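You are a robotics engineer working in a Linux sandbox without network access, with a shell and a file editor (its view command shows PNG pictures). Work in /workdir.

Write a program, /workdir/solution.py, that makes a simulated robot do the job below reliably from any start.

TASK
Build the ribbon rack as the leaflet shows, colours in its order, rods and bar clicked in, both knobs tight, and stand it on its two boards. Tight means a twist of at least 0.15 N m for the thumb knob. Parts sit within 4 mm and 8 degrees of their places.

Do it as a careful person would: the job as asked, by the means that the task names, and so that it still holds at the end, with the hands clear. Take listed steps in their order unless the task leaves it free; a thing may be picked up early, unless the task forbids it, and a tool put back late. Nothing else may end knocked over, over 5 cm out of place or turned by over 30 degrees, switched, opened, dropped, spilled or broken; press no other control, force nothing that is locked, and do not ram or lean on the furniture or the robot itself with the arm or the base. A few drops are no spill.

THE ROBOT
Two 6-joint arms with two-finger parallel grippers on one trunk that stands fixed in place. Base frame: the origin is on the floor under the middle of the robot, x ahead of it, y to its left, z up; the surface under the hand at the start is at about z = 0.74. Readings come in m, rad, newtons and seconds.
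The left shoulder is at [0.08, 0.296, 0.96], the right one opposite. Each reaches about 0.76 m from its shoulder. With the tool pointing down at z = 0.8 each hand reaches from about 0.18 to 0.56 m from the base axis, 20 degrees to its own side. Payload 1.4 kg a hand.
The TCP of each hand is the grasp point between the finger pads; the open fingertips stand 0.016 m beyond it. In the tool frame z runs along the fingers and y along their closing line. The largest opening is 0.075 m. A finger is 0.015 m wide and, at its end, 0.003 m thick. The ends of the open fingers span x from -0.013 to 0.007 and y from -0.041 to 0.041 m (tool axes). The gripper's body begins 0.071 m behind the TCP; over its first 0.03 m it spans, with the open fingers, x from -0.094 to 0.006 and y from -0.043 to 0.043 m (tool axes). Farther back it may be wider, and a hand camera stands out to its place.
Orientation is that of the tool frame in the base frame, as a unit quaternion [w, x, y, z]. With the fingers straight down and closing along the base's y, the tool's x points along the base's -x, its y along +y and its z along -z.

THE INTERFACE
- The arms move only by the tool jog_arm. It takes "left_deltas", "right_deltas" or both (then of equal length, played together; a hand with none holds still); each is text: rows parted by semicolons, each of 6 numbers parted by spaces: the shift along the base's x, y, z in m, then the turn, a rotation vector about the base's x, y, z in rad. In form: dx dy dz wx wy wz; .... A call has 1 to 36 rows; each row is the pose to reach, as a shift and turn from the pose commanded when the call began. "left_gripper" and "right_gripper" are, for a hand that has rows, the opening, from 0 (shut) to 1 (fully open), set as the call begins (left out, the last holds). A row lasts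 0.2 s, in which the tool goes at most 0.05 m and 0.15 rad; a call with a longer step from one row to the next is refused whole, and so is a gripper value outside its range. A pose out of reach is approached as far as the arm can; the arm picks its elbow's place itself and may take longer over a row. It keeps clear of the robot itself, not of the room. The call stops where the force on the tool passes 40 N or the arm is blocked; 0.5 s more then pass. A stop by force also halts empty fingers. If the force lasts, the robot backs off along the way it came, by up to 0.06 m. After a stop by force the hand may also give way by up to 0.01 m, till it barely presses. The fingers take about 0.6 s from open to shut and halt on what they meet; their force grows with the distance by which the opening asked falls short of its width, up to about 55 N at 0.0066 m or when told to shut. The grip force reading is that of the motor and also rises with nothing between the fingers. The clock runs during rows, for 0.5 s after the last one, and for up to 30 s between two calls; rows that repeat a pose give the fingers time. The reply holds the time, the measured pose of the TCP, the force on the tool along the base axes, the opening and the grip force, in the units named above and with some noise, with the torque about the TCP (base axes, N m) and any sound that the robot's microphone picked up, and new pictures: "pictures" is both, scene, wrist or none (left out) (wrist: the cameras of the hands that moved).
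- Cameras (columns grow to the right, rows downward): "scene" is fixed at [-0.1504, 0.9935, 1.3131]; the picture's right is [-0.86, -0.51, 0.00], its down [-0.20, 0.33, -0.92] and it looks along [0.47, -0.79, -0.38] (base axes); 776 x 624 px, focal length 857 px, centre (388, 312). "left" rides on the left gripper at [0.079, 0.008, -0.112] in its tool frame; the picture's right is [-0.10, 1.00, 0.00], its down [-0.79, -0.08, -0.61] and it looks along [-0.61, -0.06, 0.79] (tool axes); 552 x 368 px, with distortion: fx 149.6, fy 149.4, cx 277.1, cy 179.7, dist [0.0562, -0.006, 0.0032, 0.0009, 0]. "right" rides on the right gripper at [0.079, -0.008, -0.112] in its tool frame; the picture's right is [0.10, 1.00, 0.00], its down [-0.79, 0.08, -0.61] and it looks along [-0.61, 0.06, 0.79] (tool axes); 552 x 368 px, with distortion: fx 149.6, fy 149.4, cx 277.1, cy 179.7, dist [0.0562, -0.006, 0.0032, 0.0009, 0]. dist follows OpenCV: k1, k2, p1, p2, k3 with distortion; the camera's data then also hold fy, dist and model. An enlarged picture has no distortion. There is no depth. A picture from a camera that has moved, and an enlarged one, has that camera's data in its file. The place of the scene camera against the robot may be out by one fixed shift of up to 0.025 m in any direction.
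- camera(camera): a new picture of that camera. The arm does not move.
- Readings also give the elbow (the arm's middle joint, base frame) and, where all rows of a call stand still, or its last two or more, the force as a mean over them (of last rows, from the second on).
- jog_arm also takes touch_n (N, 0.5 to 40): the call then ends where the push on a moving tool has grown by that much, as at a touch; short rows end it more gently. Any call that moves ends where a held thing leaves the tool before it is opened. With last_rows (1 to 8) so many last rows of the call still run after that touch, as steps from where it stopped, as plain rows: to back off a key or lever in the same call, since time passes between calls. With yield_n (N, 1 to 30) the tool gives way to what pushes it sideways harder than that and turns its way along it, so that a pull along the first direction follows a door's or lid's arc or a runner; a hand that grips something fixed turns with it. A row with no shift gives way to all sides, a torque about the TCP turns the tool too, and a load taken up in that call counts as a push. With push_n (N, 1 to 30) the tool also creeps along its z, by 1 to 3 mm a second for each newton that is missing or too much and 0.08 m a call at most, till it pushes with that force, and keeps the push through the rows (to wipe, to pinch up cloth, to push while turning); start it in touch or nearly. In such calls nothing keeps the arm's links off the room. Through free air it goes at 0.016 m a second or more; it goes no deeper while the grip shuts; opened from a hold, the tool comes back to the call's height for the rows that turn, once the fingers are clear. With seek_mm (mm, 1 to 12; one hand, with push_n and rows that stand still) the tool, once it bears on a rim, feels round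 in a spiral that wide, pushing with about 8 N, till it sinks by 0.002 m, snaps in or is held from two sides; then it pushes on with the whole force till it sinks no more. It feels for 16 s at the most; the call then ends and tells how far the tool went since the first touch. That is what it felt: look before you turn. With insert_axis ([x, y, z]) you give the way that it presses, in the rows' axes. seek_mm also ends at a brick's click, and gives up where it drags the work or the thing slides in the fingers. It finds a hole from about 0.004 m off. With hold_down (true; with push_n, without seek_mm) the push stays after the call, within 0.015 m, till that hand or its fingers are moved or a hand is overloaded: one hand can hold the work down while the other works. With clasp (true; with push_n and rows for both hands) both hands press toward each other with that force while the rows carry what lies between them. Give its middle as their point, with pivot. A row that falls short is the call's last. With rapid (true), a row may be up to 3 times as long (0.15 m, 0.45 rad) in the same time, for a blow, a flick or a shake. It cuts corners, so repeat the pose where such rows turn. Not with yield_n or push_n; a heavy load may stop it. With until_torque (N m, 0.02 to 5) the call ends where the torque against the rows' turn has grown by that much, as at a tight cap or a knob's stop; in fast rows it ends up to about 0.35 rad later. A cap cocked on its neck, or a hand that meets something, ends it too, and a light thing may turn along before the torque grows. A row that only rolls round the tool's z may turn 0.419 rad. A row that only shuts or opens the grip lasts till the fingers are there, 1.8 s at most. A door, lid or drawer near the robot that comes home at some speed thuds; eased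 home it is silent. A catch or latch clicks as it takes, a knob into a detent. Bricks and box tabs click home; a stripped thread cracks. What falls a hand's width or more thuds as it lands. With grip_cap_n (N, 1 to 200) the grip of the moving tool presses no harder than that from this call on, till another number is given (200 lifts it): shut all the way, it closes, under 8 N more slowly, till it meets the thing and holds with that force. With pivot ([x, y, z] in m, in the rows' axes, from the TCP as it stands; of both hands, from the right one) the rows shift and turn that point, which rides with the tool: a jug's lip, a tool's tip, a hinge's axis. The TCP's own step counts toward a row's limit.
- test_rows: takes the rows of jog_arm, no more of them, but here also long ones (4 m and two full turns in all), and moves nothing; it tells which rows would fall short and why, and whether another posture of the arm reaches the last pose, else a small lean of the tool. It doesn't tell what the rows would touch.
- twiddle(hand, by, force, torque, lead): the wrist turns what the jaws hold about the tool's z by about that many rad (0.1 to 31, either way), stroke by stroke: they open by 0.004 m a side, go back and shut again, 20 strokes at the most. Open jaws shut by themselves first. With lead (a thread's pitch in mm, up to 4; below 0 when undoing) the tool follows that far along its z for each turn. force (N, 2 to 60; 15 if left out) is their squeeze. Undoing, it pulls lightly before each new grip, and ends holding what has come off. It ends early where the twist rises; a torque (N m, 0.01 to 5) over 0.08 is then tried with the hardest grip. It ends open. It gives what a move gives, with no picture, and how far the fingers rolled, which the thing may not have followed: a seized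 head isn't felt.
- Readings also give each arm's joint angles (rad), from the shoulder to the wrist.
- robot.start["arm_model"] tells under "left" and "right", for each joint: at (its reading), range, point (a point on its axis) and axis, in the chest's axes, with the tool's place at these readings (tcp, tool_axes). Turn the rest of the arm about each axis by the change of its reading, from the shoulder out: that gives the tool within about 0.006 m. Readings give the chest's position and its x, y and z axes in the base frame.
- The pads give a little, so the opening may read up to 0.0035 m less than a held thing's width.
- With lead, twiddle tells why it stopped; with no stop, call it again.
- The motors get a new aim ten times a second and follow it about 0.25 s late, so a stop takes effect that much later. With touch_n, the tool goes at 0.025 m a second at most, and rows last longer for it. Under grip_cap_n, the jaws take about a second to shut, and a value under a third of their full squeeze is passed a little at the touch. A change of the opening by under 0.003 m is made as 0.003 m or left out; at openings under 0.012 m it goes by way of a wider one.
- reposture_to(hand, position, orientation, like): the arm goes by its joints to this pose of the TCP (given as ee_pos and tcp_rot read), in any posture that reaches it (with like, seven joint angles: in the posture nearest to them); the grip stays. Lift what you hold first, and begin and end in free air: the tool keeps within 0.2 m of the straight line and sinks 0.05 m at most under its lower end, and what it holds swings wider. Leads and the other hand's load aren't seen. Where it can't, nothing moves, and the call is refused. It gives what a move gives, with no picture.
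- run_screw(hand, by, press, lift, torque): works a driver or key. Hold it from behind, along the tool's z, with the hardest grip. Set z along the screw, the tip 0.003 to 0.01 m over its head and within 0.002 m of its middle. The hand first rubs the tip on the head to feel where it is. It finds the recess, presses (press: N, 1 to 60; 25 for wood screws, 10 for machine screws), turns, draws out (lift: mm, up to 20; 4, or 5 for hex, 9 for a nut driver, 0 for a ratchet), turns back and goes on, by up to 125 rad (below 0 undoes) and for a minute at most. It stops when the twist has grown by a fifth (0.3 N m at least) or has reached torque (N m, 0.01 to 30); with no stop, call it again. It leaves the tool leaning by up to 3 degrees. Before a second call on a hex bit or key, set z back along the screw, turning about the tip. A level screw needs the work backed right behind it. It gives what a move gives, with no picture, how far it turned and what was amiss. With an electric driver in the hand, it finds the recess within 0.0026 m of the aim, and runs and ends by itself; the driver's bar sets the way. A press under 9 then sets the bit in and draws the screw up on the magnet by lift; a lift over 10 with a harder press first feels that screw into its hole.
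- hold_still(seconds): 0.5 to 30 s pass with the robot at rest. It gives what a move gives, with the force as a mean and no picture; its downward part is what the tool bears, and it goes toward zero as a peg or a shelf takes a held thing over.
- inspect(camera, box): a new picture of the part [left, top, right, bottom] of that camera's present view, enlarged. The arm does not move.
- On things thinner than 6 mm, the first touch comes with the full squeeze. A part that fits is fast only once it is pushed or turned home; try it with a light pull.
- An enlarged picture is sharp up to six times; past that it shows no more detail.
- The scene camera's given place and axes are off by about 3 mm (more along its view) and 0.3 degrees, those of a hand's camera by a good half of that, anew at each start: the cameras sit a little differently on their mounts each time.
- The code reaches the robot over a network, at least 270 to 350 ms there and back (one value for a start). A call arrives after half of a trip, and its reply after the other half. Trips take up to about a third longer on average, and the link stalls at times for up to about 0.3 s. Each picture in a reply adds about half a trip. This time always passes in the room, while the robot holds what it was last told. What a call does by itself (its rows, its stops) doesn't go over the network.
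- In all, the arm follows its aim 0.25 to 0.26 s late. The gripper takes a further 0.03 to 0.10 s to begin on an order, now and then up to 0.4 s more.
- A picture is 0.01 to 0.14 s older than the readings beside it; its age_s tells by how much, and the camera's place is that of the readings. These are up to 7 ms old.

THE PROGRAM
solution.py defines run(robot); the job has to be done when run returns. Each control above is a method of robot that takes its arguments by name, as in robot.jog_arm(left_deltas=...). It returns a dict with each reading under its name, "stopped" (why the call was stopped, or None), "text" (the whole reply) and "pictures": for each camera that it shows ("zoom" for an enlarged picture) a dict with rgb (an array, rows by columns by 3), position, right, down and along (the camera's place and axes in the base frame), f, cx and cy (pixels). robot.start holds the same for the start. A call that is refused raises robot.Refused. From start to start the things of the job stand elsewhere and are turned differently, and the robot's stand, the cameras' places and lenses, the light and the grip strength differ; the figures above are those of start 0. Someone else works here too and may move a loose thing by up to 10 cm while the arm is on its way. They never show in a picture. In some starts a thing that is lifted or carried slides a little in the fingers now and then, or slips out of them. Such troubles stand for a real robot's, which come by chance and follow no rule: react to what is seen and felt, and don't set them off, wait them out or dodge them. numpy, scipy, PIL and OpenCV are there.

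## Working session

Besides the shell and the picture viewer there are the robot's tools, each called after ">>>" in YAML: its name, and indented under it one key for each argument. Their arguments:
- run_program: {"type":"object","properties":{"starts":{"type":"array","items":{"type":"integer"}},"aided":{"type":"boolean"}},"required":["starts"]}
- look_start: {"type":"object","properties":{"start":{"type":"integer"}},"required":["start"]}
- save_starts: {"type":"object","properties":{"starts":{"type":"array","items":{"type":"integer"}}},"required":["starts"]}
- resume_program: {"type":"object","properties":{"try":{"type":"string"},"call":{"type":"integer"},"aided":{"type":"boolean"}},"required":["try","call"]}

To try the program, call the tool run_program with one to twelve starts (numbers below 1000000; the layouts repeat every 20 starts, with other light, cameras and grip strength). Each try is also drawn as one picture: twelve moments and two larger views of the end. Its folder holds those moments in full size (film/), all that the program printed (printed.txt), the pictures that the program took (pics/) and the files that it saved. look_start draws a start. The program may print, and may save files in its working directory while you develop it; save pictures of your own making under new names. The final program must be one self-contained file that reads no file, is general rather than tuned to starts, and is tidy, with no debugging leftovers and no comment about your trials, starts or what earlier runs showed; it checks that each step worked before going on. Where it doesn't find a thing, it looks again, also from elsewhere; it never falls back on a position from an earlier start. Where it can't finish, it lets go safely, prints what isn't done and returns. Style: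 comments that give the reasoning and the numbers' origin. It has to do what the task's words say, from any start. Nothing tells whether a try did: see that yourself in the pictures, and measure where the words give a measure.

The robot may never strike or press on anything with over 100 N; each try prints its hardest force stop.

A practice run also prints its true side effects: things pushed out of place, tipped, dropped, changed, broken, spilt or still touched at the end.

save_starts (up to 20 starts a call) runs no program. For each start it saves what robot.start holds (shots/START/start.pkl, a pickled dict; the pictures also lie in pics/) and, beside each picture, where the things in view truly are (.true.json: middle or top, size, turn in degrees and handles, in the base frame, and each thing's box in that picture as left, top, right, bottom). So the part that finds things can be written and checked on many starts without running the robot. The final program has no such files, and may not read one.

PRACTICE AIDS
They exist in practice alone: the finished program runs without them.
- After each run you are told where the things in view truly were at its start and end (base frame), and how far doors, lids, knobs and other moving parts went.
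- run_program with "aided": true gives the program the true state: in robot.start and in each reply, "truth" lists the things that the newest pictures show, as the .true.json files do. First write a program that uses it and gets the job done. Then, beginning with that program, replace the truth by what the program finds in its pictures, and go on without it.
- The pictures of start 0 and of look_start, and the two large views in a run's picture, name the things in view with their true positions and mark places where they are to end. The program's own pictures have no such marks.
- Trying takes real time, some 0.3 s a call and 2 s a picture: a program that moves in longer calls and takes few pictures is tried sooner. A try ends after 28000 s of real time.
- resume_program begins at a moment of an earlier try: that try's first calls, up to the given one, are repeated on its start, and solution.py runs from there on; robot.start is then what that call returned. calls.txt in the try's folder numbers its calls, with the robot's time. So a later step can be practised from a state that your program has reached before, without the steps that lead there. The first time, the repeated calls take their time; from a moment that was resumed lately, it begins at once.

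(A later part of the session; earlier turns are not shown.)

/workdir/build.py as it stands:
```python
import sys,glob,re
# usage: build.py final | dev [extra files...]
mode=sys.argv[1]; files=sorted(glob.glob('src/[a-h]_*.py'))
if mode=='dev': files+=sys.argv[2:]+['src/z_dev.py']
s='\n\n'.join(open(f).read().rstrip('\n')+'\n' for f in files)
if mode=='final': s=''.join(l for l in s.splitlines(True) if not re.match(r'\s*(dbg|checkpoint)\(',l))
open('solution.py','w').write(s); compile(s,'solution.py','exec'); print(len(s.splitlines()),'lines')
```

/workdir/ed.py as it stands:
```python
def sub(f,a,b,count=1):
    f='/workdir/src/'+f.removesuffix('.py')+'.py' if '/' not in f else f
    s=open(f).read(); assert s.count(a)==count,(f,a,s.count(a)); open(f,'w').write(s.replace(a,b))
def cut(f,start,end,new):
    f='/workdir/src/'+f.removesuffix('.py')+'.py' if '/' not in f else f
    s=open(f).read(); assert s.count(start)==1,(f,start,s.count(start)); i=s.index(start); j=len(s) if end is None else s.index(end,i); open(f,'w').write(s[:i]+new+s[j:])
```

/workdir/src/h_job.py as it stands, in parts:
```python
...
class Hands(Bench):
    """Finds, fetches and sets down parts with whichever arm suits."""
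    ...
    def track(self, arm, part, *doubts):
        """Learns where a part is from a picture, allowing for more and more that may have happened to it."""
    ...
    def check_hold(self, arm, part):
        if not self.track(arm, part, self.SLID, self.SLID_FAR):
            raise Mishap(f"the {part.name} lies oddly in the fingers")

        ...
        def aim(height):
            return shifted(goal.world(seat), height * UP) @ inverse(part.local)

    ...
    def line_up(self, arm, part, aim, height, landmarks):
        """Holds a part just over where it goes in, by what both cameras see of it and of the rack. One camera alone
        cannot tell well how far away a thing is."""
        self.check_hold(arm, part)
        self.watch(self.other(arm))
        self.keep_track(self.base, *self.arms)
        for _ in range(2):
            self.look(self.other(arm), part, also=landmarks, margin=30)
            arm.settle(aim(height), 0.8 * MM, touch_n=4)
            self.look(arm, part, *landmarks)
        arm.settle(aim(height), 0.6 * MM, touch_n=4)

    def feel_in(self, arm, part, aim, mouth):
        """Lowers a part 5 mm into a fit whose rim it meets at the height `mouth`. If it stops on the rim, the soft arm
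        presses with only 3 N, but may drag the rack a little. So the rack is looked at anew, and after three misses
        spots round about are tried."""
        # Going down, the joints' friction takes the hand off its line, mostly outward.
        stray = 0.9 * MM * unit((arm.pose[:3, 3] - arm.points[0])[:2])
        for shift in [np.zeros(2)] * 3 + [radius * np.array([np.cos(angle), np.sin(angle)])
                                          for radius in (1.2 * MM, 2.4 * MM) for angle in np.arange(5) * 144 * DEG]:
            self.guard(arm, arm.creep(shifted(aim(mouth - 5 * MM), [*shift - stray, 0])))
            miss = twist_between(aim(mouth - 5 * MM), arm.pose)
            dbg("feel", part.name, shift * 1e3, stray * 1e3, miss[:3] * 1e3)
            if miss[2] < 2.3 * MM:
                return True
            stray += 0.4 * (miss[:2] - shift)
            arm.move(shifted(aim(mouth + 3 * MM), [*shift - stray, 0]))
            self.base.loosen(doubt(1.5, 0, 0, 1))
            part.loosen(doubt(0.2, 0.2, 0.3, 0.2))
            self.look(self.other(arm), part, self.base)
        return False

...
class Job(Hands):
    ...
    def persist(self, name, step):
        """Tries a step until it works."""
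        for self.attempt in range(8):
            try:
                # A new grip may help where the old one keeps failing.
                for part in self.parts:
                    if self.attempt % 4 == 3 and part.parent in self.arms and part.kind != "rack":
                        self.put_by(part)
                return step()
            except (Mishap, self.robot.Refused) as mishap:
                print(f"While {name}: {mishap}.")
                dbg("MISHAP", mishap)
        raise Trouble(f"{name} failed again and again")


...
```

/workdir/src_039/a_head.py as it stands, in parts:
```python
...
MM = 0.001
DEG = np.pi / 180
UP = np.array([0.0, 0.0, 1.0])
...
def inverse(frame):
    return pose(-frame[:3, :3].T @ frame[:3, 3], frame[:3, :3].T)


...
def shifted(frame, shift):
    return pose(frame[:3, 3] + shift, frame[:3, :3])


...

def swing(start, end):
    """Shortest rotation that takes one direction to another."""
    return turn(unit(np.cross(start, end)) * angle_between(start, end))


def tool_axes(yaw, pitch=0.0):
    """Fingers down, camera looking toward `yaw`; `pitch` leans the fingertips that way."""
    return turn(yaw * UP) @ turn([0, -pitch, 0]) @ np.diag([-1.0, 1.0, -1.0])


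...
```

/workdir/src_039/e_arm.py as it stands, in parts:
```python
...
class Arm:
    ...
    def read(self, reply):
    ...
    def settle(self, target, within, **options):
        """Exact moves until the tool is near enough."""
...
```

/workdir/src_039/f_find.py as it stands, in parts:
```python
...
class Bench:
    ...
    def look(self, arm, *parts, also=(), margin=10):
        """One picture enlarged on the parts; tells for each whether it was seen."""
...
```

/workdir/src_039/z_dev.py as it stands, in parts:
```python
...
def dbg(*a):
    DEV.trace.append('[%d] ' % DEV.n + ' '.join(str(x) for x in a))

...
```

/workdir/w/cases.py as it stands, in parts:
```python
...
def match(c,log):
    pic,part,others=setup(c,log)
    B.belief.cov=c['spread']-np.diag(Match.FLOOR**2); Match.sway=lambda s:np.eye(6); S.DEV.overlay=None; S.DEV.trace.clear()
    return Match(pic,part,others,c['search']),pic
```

View /workdir/w/m.png

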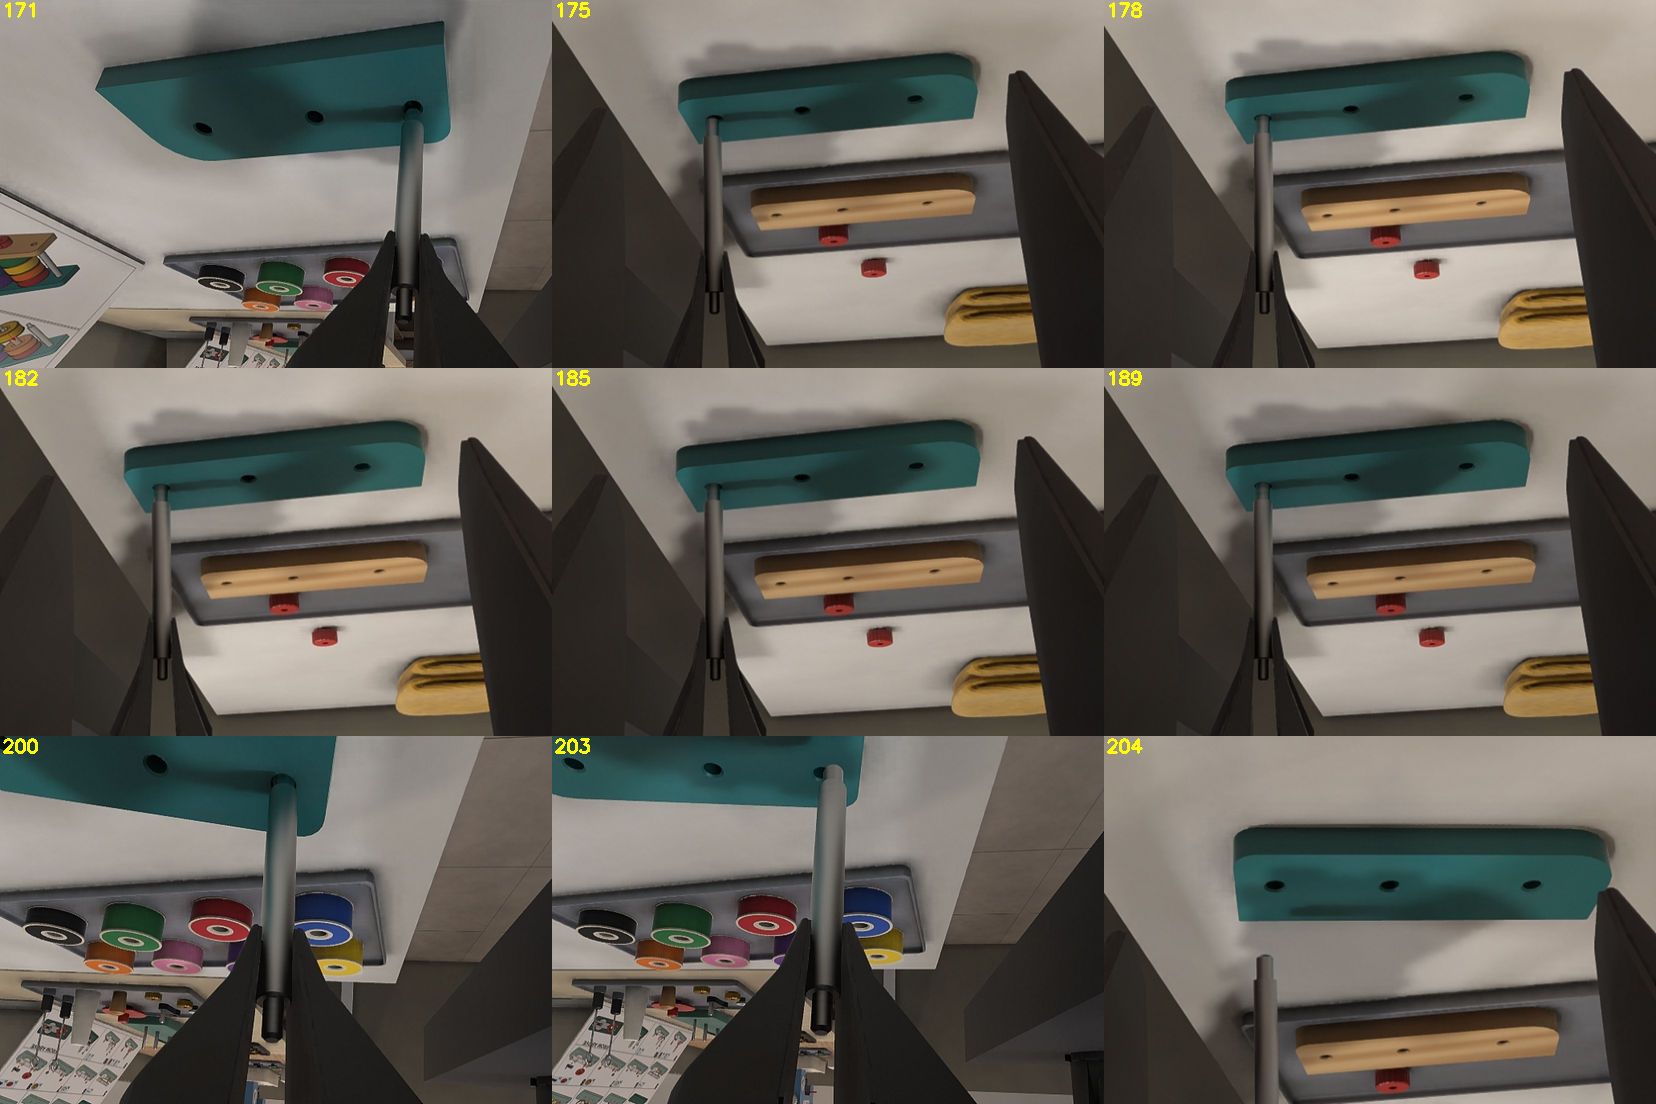

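```bash
cd /workdir && cat src/f_find.py; cat src/z_dev.py | head -70
```

```text
# ---------------------------------------------------------------------------------------------------------------------
# Finding the parts and keeping track of them.

def hull(pixels):
    return cv2.convexHull(pixels.astype(np.float32))


def centroid(outline):
    moments = cv2.moments(outline)
    return np.float32([moments["m10"], moments["m01"]]) / max(moments["m00"], 1e-6)


def overlap(first, second):
    """Share of their joint area that two convex outlines have in common when they are centred on each other."""
    common = cv2.intersectConvexConvex(first - centroid(first), second - centroid(second))[0]
    return common / max(cv2.contourArea(first) + cv2.contourArea(second) - common, 1)


def rests(part, on_side, step):
    """Poses of a part on a floor at the origin, `step` degrees apart. An upright rod stands in a socket."""
    yaws = [pose(axes=turn(angle * DEG * UP)) for angle in range(0, 360, step)]
    if on_side:
        return [yaw @ pose(part.skin[:, 0].max() * UP, turn([0, np.pi / 2, 0])) for yaw in yaws]
    return [pose(SOCKET * (part.kind == "rod") * UP)] if part.round else yaws


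class Bench:
    """The arms and the parts."""

    def __init__(self, robot):
        self.robot, self.belief = robot, Belief()
        belief = self.belief
        self.left, self.right = Arm(robot, belief, "left"), Arm(robot, belief, "right")
        self.arms = [self.left, self.right]
        self.base = Part(belief, "board", "teal board", board_shape("teal", 4.5 * MM), "teal")
        self.lid = Part(belief, "board", "closing board", board_shape("wood", 4 * MM), "wood")
        self.bar = Part(belief, "rod", "guide bar", rod_shape("metal", 5.5 * MM, PIN), "metal")
        self.rods = [Part(belief, "rod", "rod", rod_shape("wood", 6 * MM, STUD), "wood") for _ in range(2)]
        self.rolls = {colour: Part(belief, "roll", colour + " roll", roll_shape(colour), colour)
                      for colour in ROLL_HEIGHTS}
        self.knobs = [Part(belief, "knob", "knob", knob_shape(), "knob") for _ in range(2)]
        self.parts = [self.base, self.lid, self.bar, *self.rods, *self.rolls.values(), *self.knobs]
        self.trays = [Part(belief, "tray", "tray", tray_shape(length * MM), "metal") for length in (335, 300)]
        self.plate = Part(belief, "robot", "plate", [PLATE], "black")
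        self.leaflet = np.array([0.5, -0.5])    # least x of its foot and y of its right end, from the rod tray
        self.surveyed = False
        self.random = np.random.default_rng(0)

    def solids(self):
        hands = [part for arm in self.arms for part in arm.fingers + [arm.body]]
        return hands + [self.plate] + [part for part in self.parts if part.found]

    def riders(self, carrier):
        return [part for part in self.parts if part.found and part.rides_on(carrier)]

    def place_trays(self):
        """The parts have fixed places on their trays, so they tell where the trays and the leaflet are."""
        centres = np.array([roll.position[:2] for roll in self.rolls.values()])
        middle = centres.mean(axis=0)
        along = np.linalg.svd(centres - middle)[2][0]
        # The three sockets stand in a row across the rod tray, 112 mm beyond its middle.
        first, second, third = sorted(self.rods + [self.bar], key=lambda rod: rod.position[1])
        axes = turn((yaw_of(third.position - first.position) - np.pi / 2) * UP)
        frames = (pose([*middle, TABLE], turn(yaw_of(along) * UP)),
                  pose([*(second.position - 112 * MM * axes[:, 0])[:2], TABLE], axes))
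        # Each shares the errors of a part on it, so that it follows as those are found out.
        for tray, part, frame in zip(self.trays, (self.rolls["green"], second), frames):
            tray.assume(part, inverse(part.pose) @ frame, np.zeros(6))
            tray.attach(None)
        self.surveyed = True
        # The leaflet stands at least 65 mm behind the sockets, and ends at most 100 mm to the right of the middle one.
        self.leaflet = (second.position - self.trays[1].position)[:2] + [65 * MM, -100 * MM]
        for part in self.parts:
            self.place_leaflet(part)

    def place_leaflet(self, part):
        """The leaflet stands behind all parts but those to its right, which leave room for a hand beside it."""
        (foot, end), skin = self.leaflet, put(part.pose, part.skin) - self.trays[1].position
        x, y = skin.mean(axis=0)[:2]
        if y > end + 40 * MM:
            self.leaflet[0] = max(foot, skin[:, 0].max() + 10 * MM)
        elif x > foot - 65 * MM:
            self.leaflet[1] = max(end, y + 85 * MM)

    def floor(self, point):
        """Height of the table, or of a tray's floor, at a point."""
        spots = [put(inverse(tray.pose), [*point[:2], TRAY]) for tray in self.trays]
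        inside = any((tray.shape[0].planes @ [*spot, 1]).max() < 0 for tray, spot in zip(self.trays, spots))
        return TRAY if inside else TABLE

    def pass_mark(self, part):
        """Share of a part's visible edges that a picture has to show; fewer of the grey bar on its grey tray."""
        return 0.5 if part is self.bar and part.sunk else 0.6

    def see(self, picture, part):
        """Learns from the part's look in a picture, if it is about where it is thought to be."""
        match = Match(picture, part, [] if part.kind == "hand" else self.solids())
        if match.quality < self.pass_mark(part) or match.surprise > 5:
            return False
        match.accept()
        return True

    def look(self, arm, *parts, also=(), margin=10):
        """One picture enlarged on the parts; tells for each whether it was seen."""
        shown = [*parts, *(fixed for fixed in [self.bar, *self.rods, self.lid] if fixed.parent in parts)]
        picture = arm.picture(np.concatenate([part.edges(arm.camera.position)["at"] for part in shown]), margin)
        if self.bar in parts and self.bar.sunk:
            # Bare metal shows only faintly, so the wooden rods beside it first narrow down where it can be.
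            for rod in self.rods:
                self.see(picture, rod)
        seen = [self.see(picture, part) for part in parts]
        for part in also:
            self.see(picture, part)
        return seen

    def patches(self, picture, whole):
        """Outlines of the patches in the paints of these parts, as far as no other thing accounts for them."""
        paints = [whole[0].paint] + [part.paint for part in whole if part.paint not in ("metal", "black")]
        mask = np.max([picture.paint(paint) for paint in paints], axis=0) > 0.5
        for known in self.solids() + self.trays:
            points = put(inverse(picture.camera.pose) @ known.pose, known.skin)
            if known not in whole and points[:, 2].min() > 0:
                outline, area = hull(picture.lens.project(points)).astype(int), np.zeros(mask.shape, np.uint8)
                if known.kind != "tray":
                    cv2.fillConvexPoly(area, outline, 1)
                if paints == ["metal"]:
                    # Any thing's outline may look like a streak.
                    mask &= cv2.polylines(area, [outline], True, 1, 7) == 0
                else:
                    mask &= cv2.dilate(area, np.ones((3, 3))) * picture.paint(known.paint, lenient=True) < 0.5
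        # On the rack, the rolls' cream rims part one paint from the next.
        mask = cv2.morphologyEx(mask.astype(np.uint8), cv2.MORPH_CLOSE, np.ones((5, 5) if whole[1:] else (1, 1)))
        labels = cv2.connectedComponents(mask)[1]
        return [hull(np.argwhere(labels == label)[:, ::-1] + 0.5)
                for label in np.flatnonzero(np.bincount(labels.ravel()) >= 15)[1:]]

    def guesses(self, picture, part):
        """For each of the likeliest patches, the few poses of a loose part that would explain it."""
        if part is self.bar and not part.fallen:
            # Bare metal has no colour to go by, but the tray's three sockets are evenly spaced in a row.
            first, second = (rod.pose for rod in self.rods)
            ends = [[shifted(a, a[:3, 3] - b[:3, 3])] for a, b in ((first, second), (second, first))]
            return ends if all(rod.found for rod in self.rods) else []
        whole = [part] + self.riders(part)
        # A rod's tenon and stud do not show its paint.
        coats = [each.skin[(each.skin[:, 2] >= 0) & (each.skin[:, 2] <= SPAN)] for each in whole]
        coat = np.concatenate([put(inverse(part.pose) @ each.pose, points)
                               for each, points in zip(whole, coats)])[::len(whole)]
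        ways = rests(part, False, 10) + rests(part, True, 10) * (part.fallen and part.kind != "board")
        # All that belongs to the job lies within this part of the table.
        low, high, groups = [0.12, -0.7], [0.68, 0.47], []
        if part is self.bar and self.surveyed:
            # Farther out, the edges of the leaflet and of the furniture would pass for bare metal.
            rolls, rods = (tray.position for tray in self.trays)
            low, high = [0.12, rods[1] - 0.2], [rods[0] + self.leaflet[0], rolls[1]]
        for patch in self.patches(picture, whole):
            rated = []
            for rest in ways:
                middle = put(rest, coat).mean(axis=0)
                spot = picture.on_level(centroid(patch), TABLE + middle[2])
                if np.all((low < spot[:2]) & (spot[:2] < high)):
                    floor = self.floor(spot) if self.surveyed else TABLE if part is self.base else TRAY
                    guess = shifted(rest, [*(spot - middle)[:2], floor])
                    drawn = hull(picture.project(put(guess, coat)))
                    centred = shifted(guess, spot - picture.on_level(centroid(drawn), spot[2]))
                    rated.append((overlap(patch, drawn), centred))
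            rated.sort(key=lambda pair: -pair[0])
            group = []
            for share, guess in rated:
                distinct = all(np.linalg.norm(twist_between(guess, kept)[3:]) > 1 for kept in group)
                if distinct and share > max(0.25, 0.7 * rated[0][0]):
                    group.append(guess)
            if group:
                groups.append((rated[0][0], group))
        return [group for share, group in sorted(groups, key=lambda pair: -pair[0])[:4]]

    def cloud(self, without):
        """Points on the surfaces of all other things."""
        things = [thing for thing in self.solids() + self.trays if thing not in without]
        return np.concatenate([put(thing.pose, thing.skin) for thing in things])

    def variants(self, part, guess, eye):
        """Poses to start a match from, each with its doubt. Some of a fallen part's patch may have been missed, and
        it may lie aslant where there is something to prop it up."""
        # A knob, or a part that has been moved, may lie on the table or on a tray.
        height = 2.5 if part.kind == "knob" or self.surveyed else 0.5
        flat = doubt(40, height, 1 if part.kind == "rod" else 0.2, 30)
        yield guess, flat
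        shape, cloud = Block(part.skin[::3]), self.cloud([part] + self.riders(part))
        middle, floor = put(guess, part.skin.mean(axis=0)), put(guess, part.skin)[:, 2].min()
        for slide, tilt in self.random.normal(size=(15 * part.fallen, 2, 3)):
            frame = shifted(guess, guess[:3, :3] @ (slide * np.ptp(part.skin, axis=0) / 10) * [1, 1, 0])
            if shape.distance(put(inverse(frame), cloud)) > 4 * MM:
                yield frame, flat
            else:
                frame = swivelled(frame, middle, tilt * [8, 8, 2] * DEG)
                rise = floor - put(frame, part.skin)[:, 2].min()
                yield shifted(frame, rise * (eye - middle) / (eye - middle)[2]), doubt(40, 4, 5, 30)

    def tie_bar(self):
        """Takes in that the bar stands in line with the rods, and as far from the nearer one as that from the other."""
        def observe():
            return (sum(share * rod.sway(rod.position)[:3] for rod, share in shares), weight,
                    -weight @ sum(share * rod.position for rod, share in shares))

        near, far = sorted(self.rods, key=lambda rod: np.linalg.norm(rod.position - self.bar.position))
        shares, weight = ((self.bar, 1), (near, -2), (far, 1)), np.eye(3) / (0.5 * MM) ** 2
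        self.belief.learn(observe)

    def spot(self, arm, part, groups):
        """Checks guesses at a loose part's pose, with one enlarged picture for each group, and takes the best."""
        def suppose(frame, sigma):
            part.assume(None, frame, sigma)
            part.sunk = part.kind == "rod" and not part.on_side
            if part is self.bar and not part.fallen:
                self.tie_bar()

        part.found, riders = False, self.riders(part)
        quality, best = 0, None
        for group in groups:
            points = np.concatenate([put(guess, part.skin) for guess in group])
            picture = arm.picture(points, margin=14 + 2 * len(riders) + 10 * part.fallen)
            for start in [start for guess in group for start in self.variants(part, guess, arm.camera.position)]:
                suppose(*start)
                match = Match(picture, part, self.solids(), doubt(7, 7, 7, 5))
                if match.quality > max(quality, self.pass_mark(part) + 0.1):
                    # Where other things hide much of a part, the rest could be anything, unless it fits very well.
                    shown = match.count / max(len(Outline(picture, part, riders).points), 1)
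                    if shown > (0.4 if match.quality > 0.9 else 0.6):
                        quality, best = match.quality, (start, match)
            if quality > 0.8:
                break
        if best is not None:
            suppose(*best[0])
            best[1].accept()
            part.found = True
# ===================== development harness (not part of the final program) =====================
import sys as _sys, types as _types, pickle as _pickle, time as _time, os as _os, traceback as _tb
np.set_printoptions(precision=2, suppress=True, linewidth=220)
_mod = _types.ModuleType('sol'); _sys.modules['sol'] = _mod
for _k, _v in list(globals().items()):
    if isinstance(_v, type) and _v.__module__ == Belief.__module__ and _k != 'Belief':
        _v.__module__ = 'sol'; setattr(_mod, _k, _v)
Belief.__module__ = 'sol'; _mod.Belief = Belief
DEV = _types.SimpleNamespace(n=0, log=[], truth=None, pic=None, out='.', trace=[], job=None, overlay=None, time=0, save=True)

def dbg(*a):
    DEV.trace.append('[%d] ' % DEV.n + ' '.join(str(x) for x in a))

def _pack(reply):
    r = dict(reply); r['pictures'] = {}
    for k, p in (reply.get('pictures') or {}).items():
        p = dict(p); p['rgb'] = cv2.imencode('.png', np.ascontiguousarray(p['rgb']))[1].tobytes(); r['pictures'][k] = p
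    return r

def _unpack(reply):
    r = dict(reply); r['pictures'] = {}
    for k, p in reply['pictures'].items():
        p = dict(p); p['rgb'] = cv2.imdecode(np.frombuffer(p['rgb'], np.uint8), 1); r['pictures'][k] = p
    return r

_KNOWN = ('time', 'left_', 'right_', 'chest', 'left joints', 'right joints', 'truth')
def _extra(text):
    return ' | '.join(l for l in text.split('\n') if l.strip() and not l.startswith(_KNOWN))[:420]

class _Robot:
    def __init__(s, robot):
        s._r = robot; s.start = robot.start; s.Refused = robot.Refused
        DEV.log.append(('start', None, _pack(robot.start))); DEV.truth = robot.start.get('truth')
    def __reduce__(s): return (str, ('robot',))
    def __getattr__(s, name):
        def call(**kw):
            try:
                reply = getattr(s._r, name)(**kw)
            except s.Refused as e:
                DEV.n += 1; DEV.log.append((name, kw, str(e))); dbg(name, 'REFUSED', e); raise
            DEV.n += 1; DEV.log.append((name, kw, _pack(reply)))
            if reply.get('truth'): DEV.truth = reply['truth']
            if reply.get('pictures'): _flush(); DEV.pic = DEV.n
            if 'left_ee_pos' in reply:
                DEV.time = reply['time']
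                h = kw.get('hand') or ('left' if 'left_deltas' in kw else 'right')
                o = {k: (round(v, 3) if isinstance(v, float) else np.round(v, 2).tolist() if isinstance(v, list) else v) for k, v in kw.items() if not k.endswith('deltas') and k != 'hand'}
                d = kw.get(h + '_deltas', '0 0 0 0 0 0').split(';'); last = np.array(d[-1].split(), float)
                dbg('  ~', name[:4], h[0], '%dr' % len(d), (last[:3] * 1e3).round(1), '%.1f°' % np.degrees(np.linalg.norm(last[3:])), o or '', '->', (np.array(reply[h + '_ee_pos']) * 1e3).round(1),
                    'F', np.array(reply[h + '_wrist_force']).round(0), *(('T', np.array(reply[h + '_torque'])) if name == 'twiddle' or abs(np.array(reply[h + '_torque'])).max() > .12 else ()), 'w %.1f' % (reply[h + '_gripper_width'] * 1e3), 't%.0f' % reply['time'], reply['stopped'] or '', _extra(reply['text']))
            return reply
        return call

def _flush():
    if DEV.overlay is not None and DEV.save:
        cv2.imwrite('%s/v%03d.jpg' % (DEV.out, DEV.pic or 0), DEV.overlay[..., ::-1], [cv2.IMWRITE_JPEG_QUALITY, 88])
    DEV.overlay = None

_match_init, _match_accept = Match.__init__, Match.accept
def _init(s, picture, part, others, *a, **k):
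    _match_init(s, picture, part, others, *a, **k); s._pic = picture
    if DEV.overlay is None: DEV.overlay = np.clip(picture.rgb, 0, 255).astype(np.uint8).copy()
    if s.count >= 10:
        for p, h in zip(s.outline.pixels, s.hits):
            cv2.circle(DEV.overlay, tuple(((p - .5) * 16).astype(int).tolist()), 10, (0, 255, 0) if h else (255, 0, 255), -1, cv2.LINE_AA, 4)
        dbg('    match', part.name, 'q %.2f n %d s %.1f' % (s.quality, s.count, s.surprise), 'mm', (s.twist[:3] * 1e3).round(1), 'deg', np.degrees(s.twist[3:]).round(1), 'f %.0f' % picture.lens.focal[0])
    else: dbg('    match', part.name, 'unseen', s.count)
def _accept(s):
    _match_accept(s); dbg('      took', s.part.name, _where(s.part))
    for hook in getattr(DEV, 'hooks', []): hook(s)
```

```bash
cd /workdir && ls -d runs/038*; d=$(ls -d runs/038* | head -1); grep -n "feel" $d/printed.txt | head -5; sed -n 60,110p $d/printed.txt | cut -c1-200
```

```text
runs/038_start100
runs/038_start81
runs/038_start86
runs/038_start88
runs/038_start90
runs/038_start91
runs/038_start92
runs/038_start93
runs/038_start94
runs/038_start95
runs/038_start96
runs/038_start99
```

```bash
cd /workdir && sed -n 70,100p src/z_dev.py; cat tr.sh ev.sh; ls runs/038_start81 | grep -v '^v' | head -30
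```

```text
    for hook in getattr(DEV, 'hooks', []): hook(s)
Match.__init__, Match.accept = _init, _accept

def _where(f):
    p = f.pose
    return '%s yaw %.1f tilt %.1f' % ((p[:3, 3] * 1e3).round(1), np.degrees(yaw_of(p[:3, 0])), np.degrees(angle_between(p[:3, 2], UP)))

def _where_hand(p):
    return '%s yaw %.0f pitch %.0f' % ((p[:3, 3] * 1e3).round(0), np.degrees(yaw_of(np.cross(p[:3, 1], UP))), np.degrees(np.arctan2(p[:3, 2] @ unit(np.cross(p[:3, 1], UP)), -p[2, 2])))

def checkpoint(job, label):
    dbg('=====', label, 't %.0f cpu %.0f' % (DEV.time, _time.process_time()))
    if DEV.save: _pickle.dump((job, label, DEV.n), open('%s/ck%03d_%s.pkl' % (DEV.out, DEV.n, label), 'wb'))

def restore(path, robot):
    job, label, DEV.n = _pickle.load(open(path, 'rb'))
    job.robot = robot
    for arm in (job.left, job.right): arm.robot = robot
    return job, label

_run = run
def run(robot):
    try:
        _run(_Robot(robot))
    except Exception:
        print(_tb.format_exc()[-1500:]); dbg(_tb.format_exc())
    finally:
        _flush()
        open(DEV.out + '/trace.txt', 'w').write('\n'.join(DEV.trace) + '\n')
        if DEV.save and not getattr(DEV, 'offline', False): _pickle.dump(DEV.log, open('log.pkl', 'wb'))
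        print('calls', DEV.n, 'pics', sum(1 for l in DEV.log if isinstance(l[2], dict) and l[2]['pictures']), 'cpu %.0f' % _time.process_time())
#!/bin/bash
# tr.sh run from to : compact trace
awk -v a=$2 -v b=$3 '{n=substr($1,2,length($1)-2)+0; if(n>=a && n<=b) print}' runs/$1/trace.txt | grep -v '  took' | sed -E "s/ +/ /g; s/\{'(left|right)_gripper': /{g /; s/jog_ //" | cut -c1-${4:-150}
#!/bin/bash
# ev.sh run [from to] : events
awk -v a=${2:-0} -v b=${3:-99999} '{n=substr($1,2,length($1)-2)+0; if(n>=a && n<=b) print}' runs/$1/trace.txt | grep "DROP\|MISHAP\|=====\|choose\|] find\|TROUBLE" | cut -c1-120 | awk -F'choose' '{ if (NF>1) {c++; if (c<=2) print; last=$0} else {if (c>2) print "  ... " c " chooses, last " last; c=0; print}}'
calls.txt
ck000_finding_the_parts.pkl
ck037_laying_the_teal_board.pkl
ck073_clicking_the_guide_bar_into_the_bar_hole.pkl
ck100_clicking_the_rod_into_the_middle_hole.pkl
ck126_clicking_the_rod_into_the_far_hole.pkl
ck153_putting_on_the_purple_roll.pkl
ck178_putting_on_the_red_roll.pkl
ck203_putting_on_the_blue_roll.pkl
ck231_putting_on_the_orange_roll.pkl
ck257_putting_on_the_pink_roll.pkl
ck280_putting_on_the_yellow_roll.pkl
ck305_putting_on_the_black_roll.pkl
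ck331_putting_on_the_green_roll.pkl
ck355_putting_on_the_closing_board.pkl
ck382_screwing_a_knob_onto_the_far_rod.pkl
ck486_screwing_a_knob_onto_the_middle_rod.pkl
ck592_standing_the_rack_up.pkl
ck617_end.pkl
film
film.png
log.pkl
pics
printed.txt
solution.py
trace.txt
```

```bash
cd /workdir && cat > w/st.py <<'EOF'
import re,glob,sys,collections
rows=[]
for d in sorted(glob.glob('runs/03[4-8]_*')):
    try: L=open(d+'/trace.txt').read().split('\n')
    except: continue
    prev=None
    for i,l in enumerate(L):
        m=re.match(r'\[(\d+)\] feel (.*?) \[',l)
        if '=====' in l or 'MISHAP' in l: prev=None
        if m:
            name=m.group(2)
            if prev!=name:
                ms=[]
                for k in range(i-1,max(i-80,0),-1):
                    mm=re.match(r'\[(\d+)\]\s+match '+name+r' q ([\d.]+) n (\d+) s ([\d.]+)',L[k])
                    if mm: 
                        if not ms or ms[-1][0]!=int(mm.group(1)): ms.append((int(mm.group(1)),float(mm.group(2)),int(mm.group(3)),float(mm.group(4))))
                        else: ms[-1]=(int(mm.group(1)),float(mm.group(2)),int(mm.group(3)),float(mm.group(4)))
                    if len(ms)>4: break
                rows.append((d,name,ms[:4]))
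            prev=name
print(len(rows))
for d,n,ms in rows:
    bad=[j for j,m in enumerate(ms) if m[1]<0.6 or m[3]>5]
    if bad: print(d[5:],n,bad,ms)
EOF
python w/st.py | cut -c1-200 | head -60
```

```text
183
035_start75 black roll [3] [(330, 0.91, 101, 1.5), (329, 0.84, 10, 0.8), (328, 0.89, 102, 1.9), (325, 0.52, 10, 0.7)]
038_start81 knob [1, 3] [(398, 0.98, 62, 0.3), (397, 0.96, 41, 5.4), (396, 0.98, 58, 0.5), (394, 0.86, 42, 5.4)]
038_start86 blue roll [3] [(197, 0.95, 181, 0.3), (195, 0.72, 12, 0.4), (194, 0.94, 171, 0.4), (192, 0.59, 12, 0.3)]
038_start88 guide bar [3] [(60, 0.85, 94, 1.1), (59, 0.76, 56, 3.1), (58, 0.9, 85, 0.6), (55, 0.89, 56, 6.2)]
038_start91 black roll [1] [(325, 0.82, 109, 0.4), (324, 0.4, 12, 0.9), (323, 0.82, 110, 0.5), (321, 0.84, 10, 0.6)]
038_start92 knob [3] [(483, 0.93, 75, 1.0), (481, 0.62, 47, 5.0), (480, 0.9, 89, 2.4), (478, 0.57, 43, 4.2)]
038_start93 blue roll [3] [(213, 0.76, 113, 0.4), (211, 0.88, 13, 2.0), (210, 0.78, 117, 0.5), (207, 0.58, 13, 1.1)]
038_start93 knob [1, 3] [(503, 1.0, 79, 0.2), (502, 0.58, 42, 3.3), (501, 1.0, 79, 0.4), (499, 0.56, 40, 2.7)]
038_start95 blue roll [3] [(226, 0.77, 117, 0.4), (221, 0.8, 10, 1.6), (220, 0.79, 118, 0.5), (217, 0.55, 11, 0.7)]
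038_start96 purple roll [1] [(147, 0.81, 116, 0.8), (145, 0.42, 12, 1.4), (144, 0.84, 110, 1.0), (142, 0.74, 12, 0.7)]
038_start99 knob [1, 3] [(481, 0.93, 58, 2.0), (480, 0.81, 29, 5.8), (479, 0.81, 56, 3.2), (477, 0.75, 29, 5.9)]
```

```bash
cd /workdir && cat > w/e2.py <<'EOF'
import sys; sys.path.insert(0,'/workdir')
from ed import *
cut('a_head','def swing(start, end):','def tool_axes','')
sub('h_job','''            arm.settle(aim(height), 0.8 * MM, touch_n=4)
            self.look(arm, part, *landmarks)
''','''            arm.settle(aim(height), 0.8 * MM, touch_n=4)
            if not self.look(arm, part, *landmarks)[0]:
                self.check_hold(arm, part)
''')
sub('h_job','''        for shift in [np.zeros(2)] * 3 + [radius * np.array([np.cos(angle), np.sin(angle)])
                                          for radius in (1.2 * MM, 2.4 * MM) for angle in np.arange(5) * 144 * DEG]:
''','''        ring = [np.array([np.cos(angle), np.sin(angle)]) for angle in np.arange(5) * 144 * DEG]
        for misses, shift in enumerate([np.zeros(2)] * 3 + [radius * MM * way for radius in (1.2, 2.4) for way in ring]):
''')
sub('h_job','''            stray += 0.4 * (miss[:2] - shift)
''','''            stray += 0.4 * (miss[:2] - shift)
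            # A part that has slid down in the fingers also stops the hand early, even where it has gone in.
            if misses == 1 and not self.track(arm, part, self.SLID, self.SLID_FAR):
                break
''')
sub('h_job','for self.attempt in range(8):','for self.attempt in range(12):')
EOF
python w/e2.py && cat > w/inj.py <<'EOF'
# practice only: plants an error in the estimate of the hold, as an unseen slide would
_inj = np.random.default_rng()
def _plant(arm, part, where):
    size = {'rod': 13, 'roll': 6, 'knob': 4, 'board': 4}[part.kind] * MM
    part.local = inverse(arm.pose) @ shifted(part.pose, size * UP)
    dbg('INJECT', where, part.name, size * 1e3)
_lu, _fi, _watch = Hands.line_up, Hands.feel_in, Hands.watch
def _line_up(s, arm, part, *a):
    s._mode = _inj.choice(['a', 'b', 'b'] if part.kind != 'roll' else ['a', 'b', 'n', 'n']) if s.attempt == 0 else 'n'
    s._held = (arm, part)
    _lu(s, arm, part, *a)
    if s._mode == 'b': _plant(arm, part, 'b')
    s._mode = 'n'
def _watch2(s, arm):
    _watch(s, arm)
    if getattr(s, '_mode', 'n') == 'a':
        _plant(*s._held, 'a'); s._mode = 'n'
Hands.line_up, Hands.watch = _line_up, _watch2
EOF
python build.py dev w/inj.py && awk 'length>120' src/[a-h]_*.py; grep -n "self.attempt" src/*.py | cut -c1-170
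```

```text
2145 lines
        for misses, shift in enumerate([np.zeros(2)] * 3 + [radius * MM * way for radius in (1.2, 2.4) for way in ring]):
src/h_job.py:15:        self.attempt = 0        # at the present step; later ones keep smaller margins and leave more to chance
src/h_job.py:85:            for arm, x, y in views[self.attempt:] + views[:self.attempt]:
src/h_job.py:145:        carried, slack = [part] + self.riders(part), min(self.attempt / 4, 0.6)
src/h_job.py:162:                    ease += min(between / (3 * MM), 1) + onward - mark + 0.2 * self.attempt * self.random.normal()
src/h_job.py:406:        if (insist or self.attempt == 0) and 1 < max(np.linalg.norm(off[:2]) / (22 * MM), abs(off[5]) / (12 * DEG)):
src/h_job.py:617:        for self.attempt in range(12):
src/h_job.py:621:                    if self.attempt % 4 == 3 and part.parent in self.arms and part.kind != "rack":
```

```bash
cd /workdir && cat > w/e2.py <<'EOF'
import sys; sys.path.insert(0,'/workdir')
from ed import *
sub('h_job','''        ring = [np.array([np.cos(angle), np.sin(angle)]) for angle in np.arange(5) * 144 * DEG]
        for misses, shift in enumerate([np.zeros(2)] * 3 + [radius * MM * way for radius in (1.2, 2.4) for way in ring]):
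''','''        around = [radius * np.array([np.cos(angle), np.sin(angle)])
                  for radius in (1.2 * MM, 2.4 * MM) for angle in np.arange(5) * 144 * DEG]
        for misses, shift in enumerate([np.zeros(2)] * 3 + around):
''')
EOF
python w/e2.py && python build.py dev w/inj.py && awk 'length>120' src/[a-h]_*.py; sed -n '/def line_up/,/def back_out/p' src/h_job.py; python -m pyflakes solution.py 2>&1 | head
```

```text
2146 lines
    def line_up(self, arm, part, aim, height, landmarks):
        """Holds a part just over where it goes in, by what both cameras see of it and of the rack. One camera alone
        cannot tell well how far away a thing is."""
        self.check_hold(arm, part)
        self.watch(self.other(arm))
        self.keep_track(self.base, *self.arms)
        for _ in range(2):
            self.look(self.other(arm), part, also=landmarks, margin=30)
            arm.settle(aim(height), 0.8 * MM, touch_n=4)
            if not self.look(arm, part, *landmarks)[0]:
                self.check_hold(arm, part)
        arm.settle(aim(height), 0.6 * MM, touch_n=4)

    def feel_in(self, arm, part, aim, mouth):
        """Lowers a part 5 mm into a fit whose rim it meets at the height `mouth`. If it stops on the rim, the soft arm
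        presses with only 3 N, but may drag the rack a little. So the rack is looked at anew, and after three misses
        spots round about are tried."""
        # Going down, the joints' friction takes the hand off its line, mostly outward.
        stray = 0.9 * MM * unit((arm.pose[:3, 3] - arm.points[0])[:2])
        around = [radius * np.array([np.cos(angle), np.sin(angle)])
                  for radius in (1.2 * MM, 2.4 * MM) for angle in np.arange(5) * 144 * DEG]
        for misses, shift in enumerate([np.zeros(2)] * 3 + around):
            self.guard(arm, arm.creep(shifted(aim(mouth - 5 * MM), [*shift - stray, 0])))
            miss = twist_between(aim(mouth - 5 * MM), arm.pose)
            dbg("feel", part.name, shift * 1e3, stray * 1e3, miss[:3] * 1e3)
            if miss[2] < 2.3 * MM:
                return True
            stray += 0.4 * (miss[:2] - shift)
            # A part that has slid down in the fingers also stops the hand early, even where it has gone in.
            if misses == 1 and not self.track(arm, part, self.SLID, self.SLID_FAR):
                break
            arm.move(shifted(aim(mouth + 3 * MM), [*shift - stray, 0]))
            self.base.loosen(doubt(1.5, 0, 0, 1))
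            part.loosen(doubt(0.2, 0.2, 0.3, 0.2))
            self.look(self.other(arm), part, self.base)
        return False

    def back_out(self, arm, aim, height, message):
python3.13: No module named pyflakes
```

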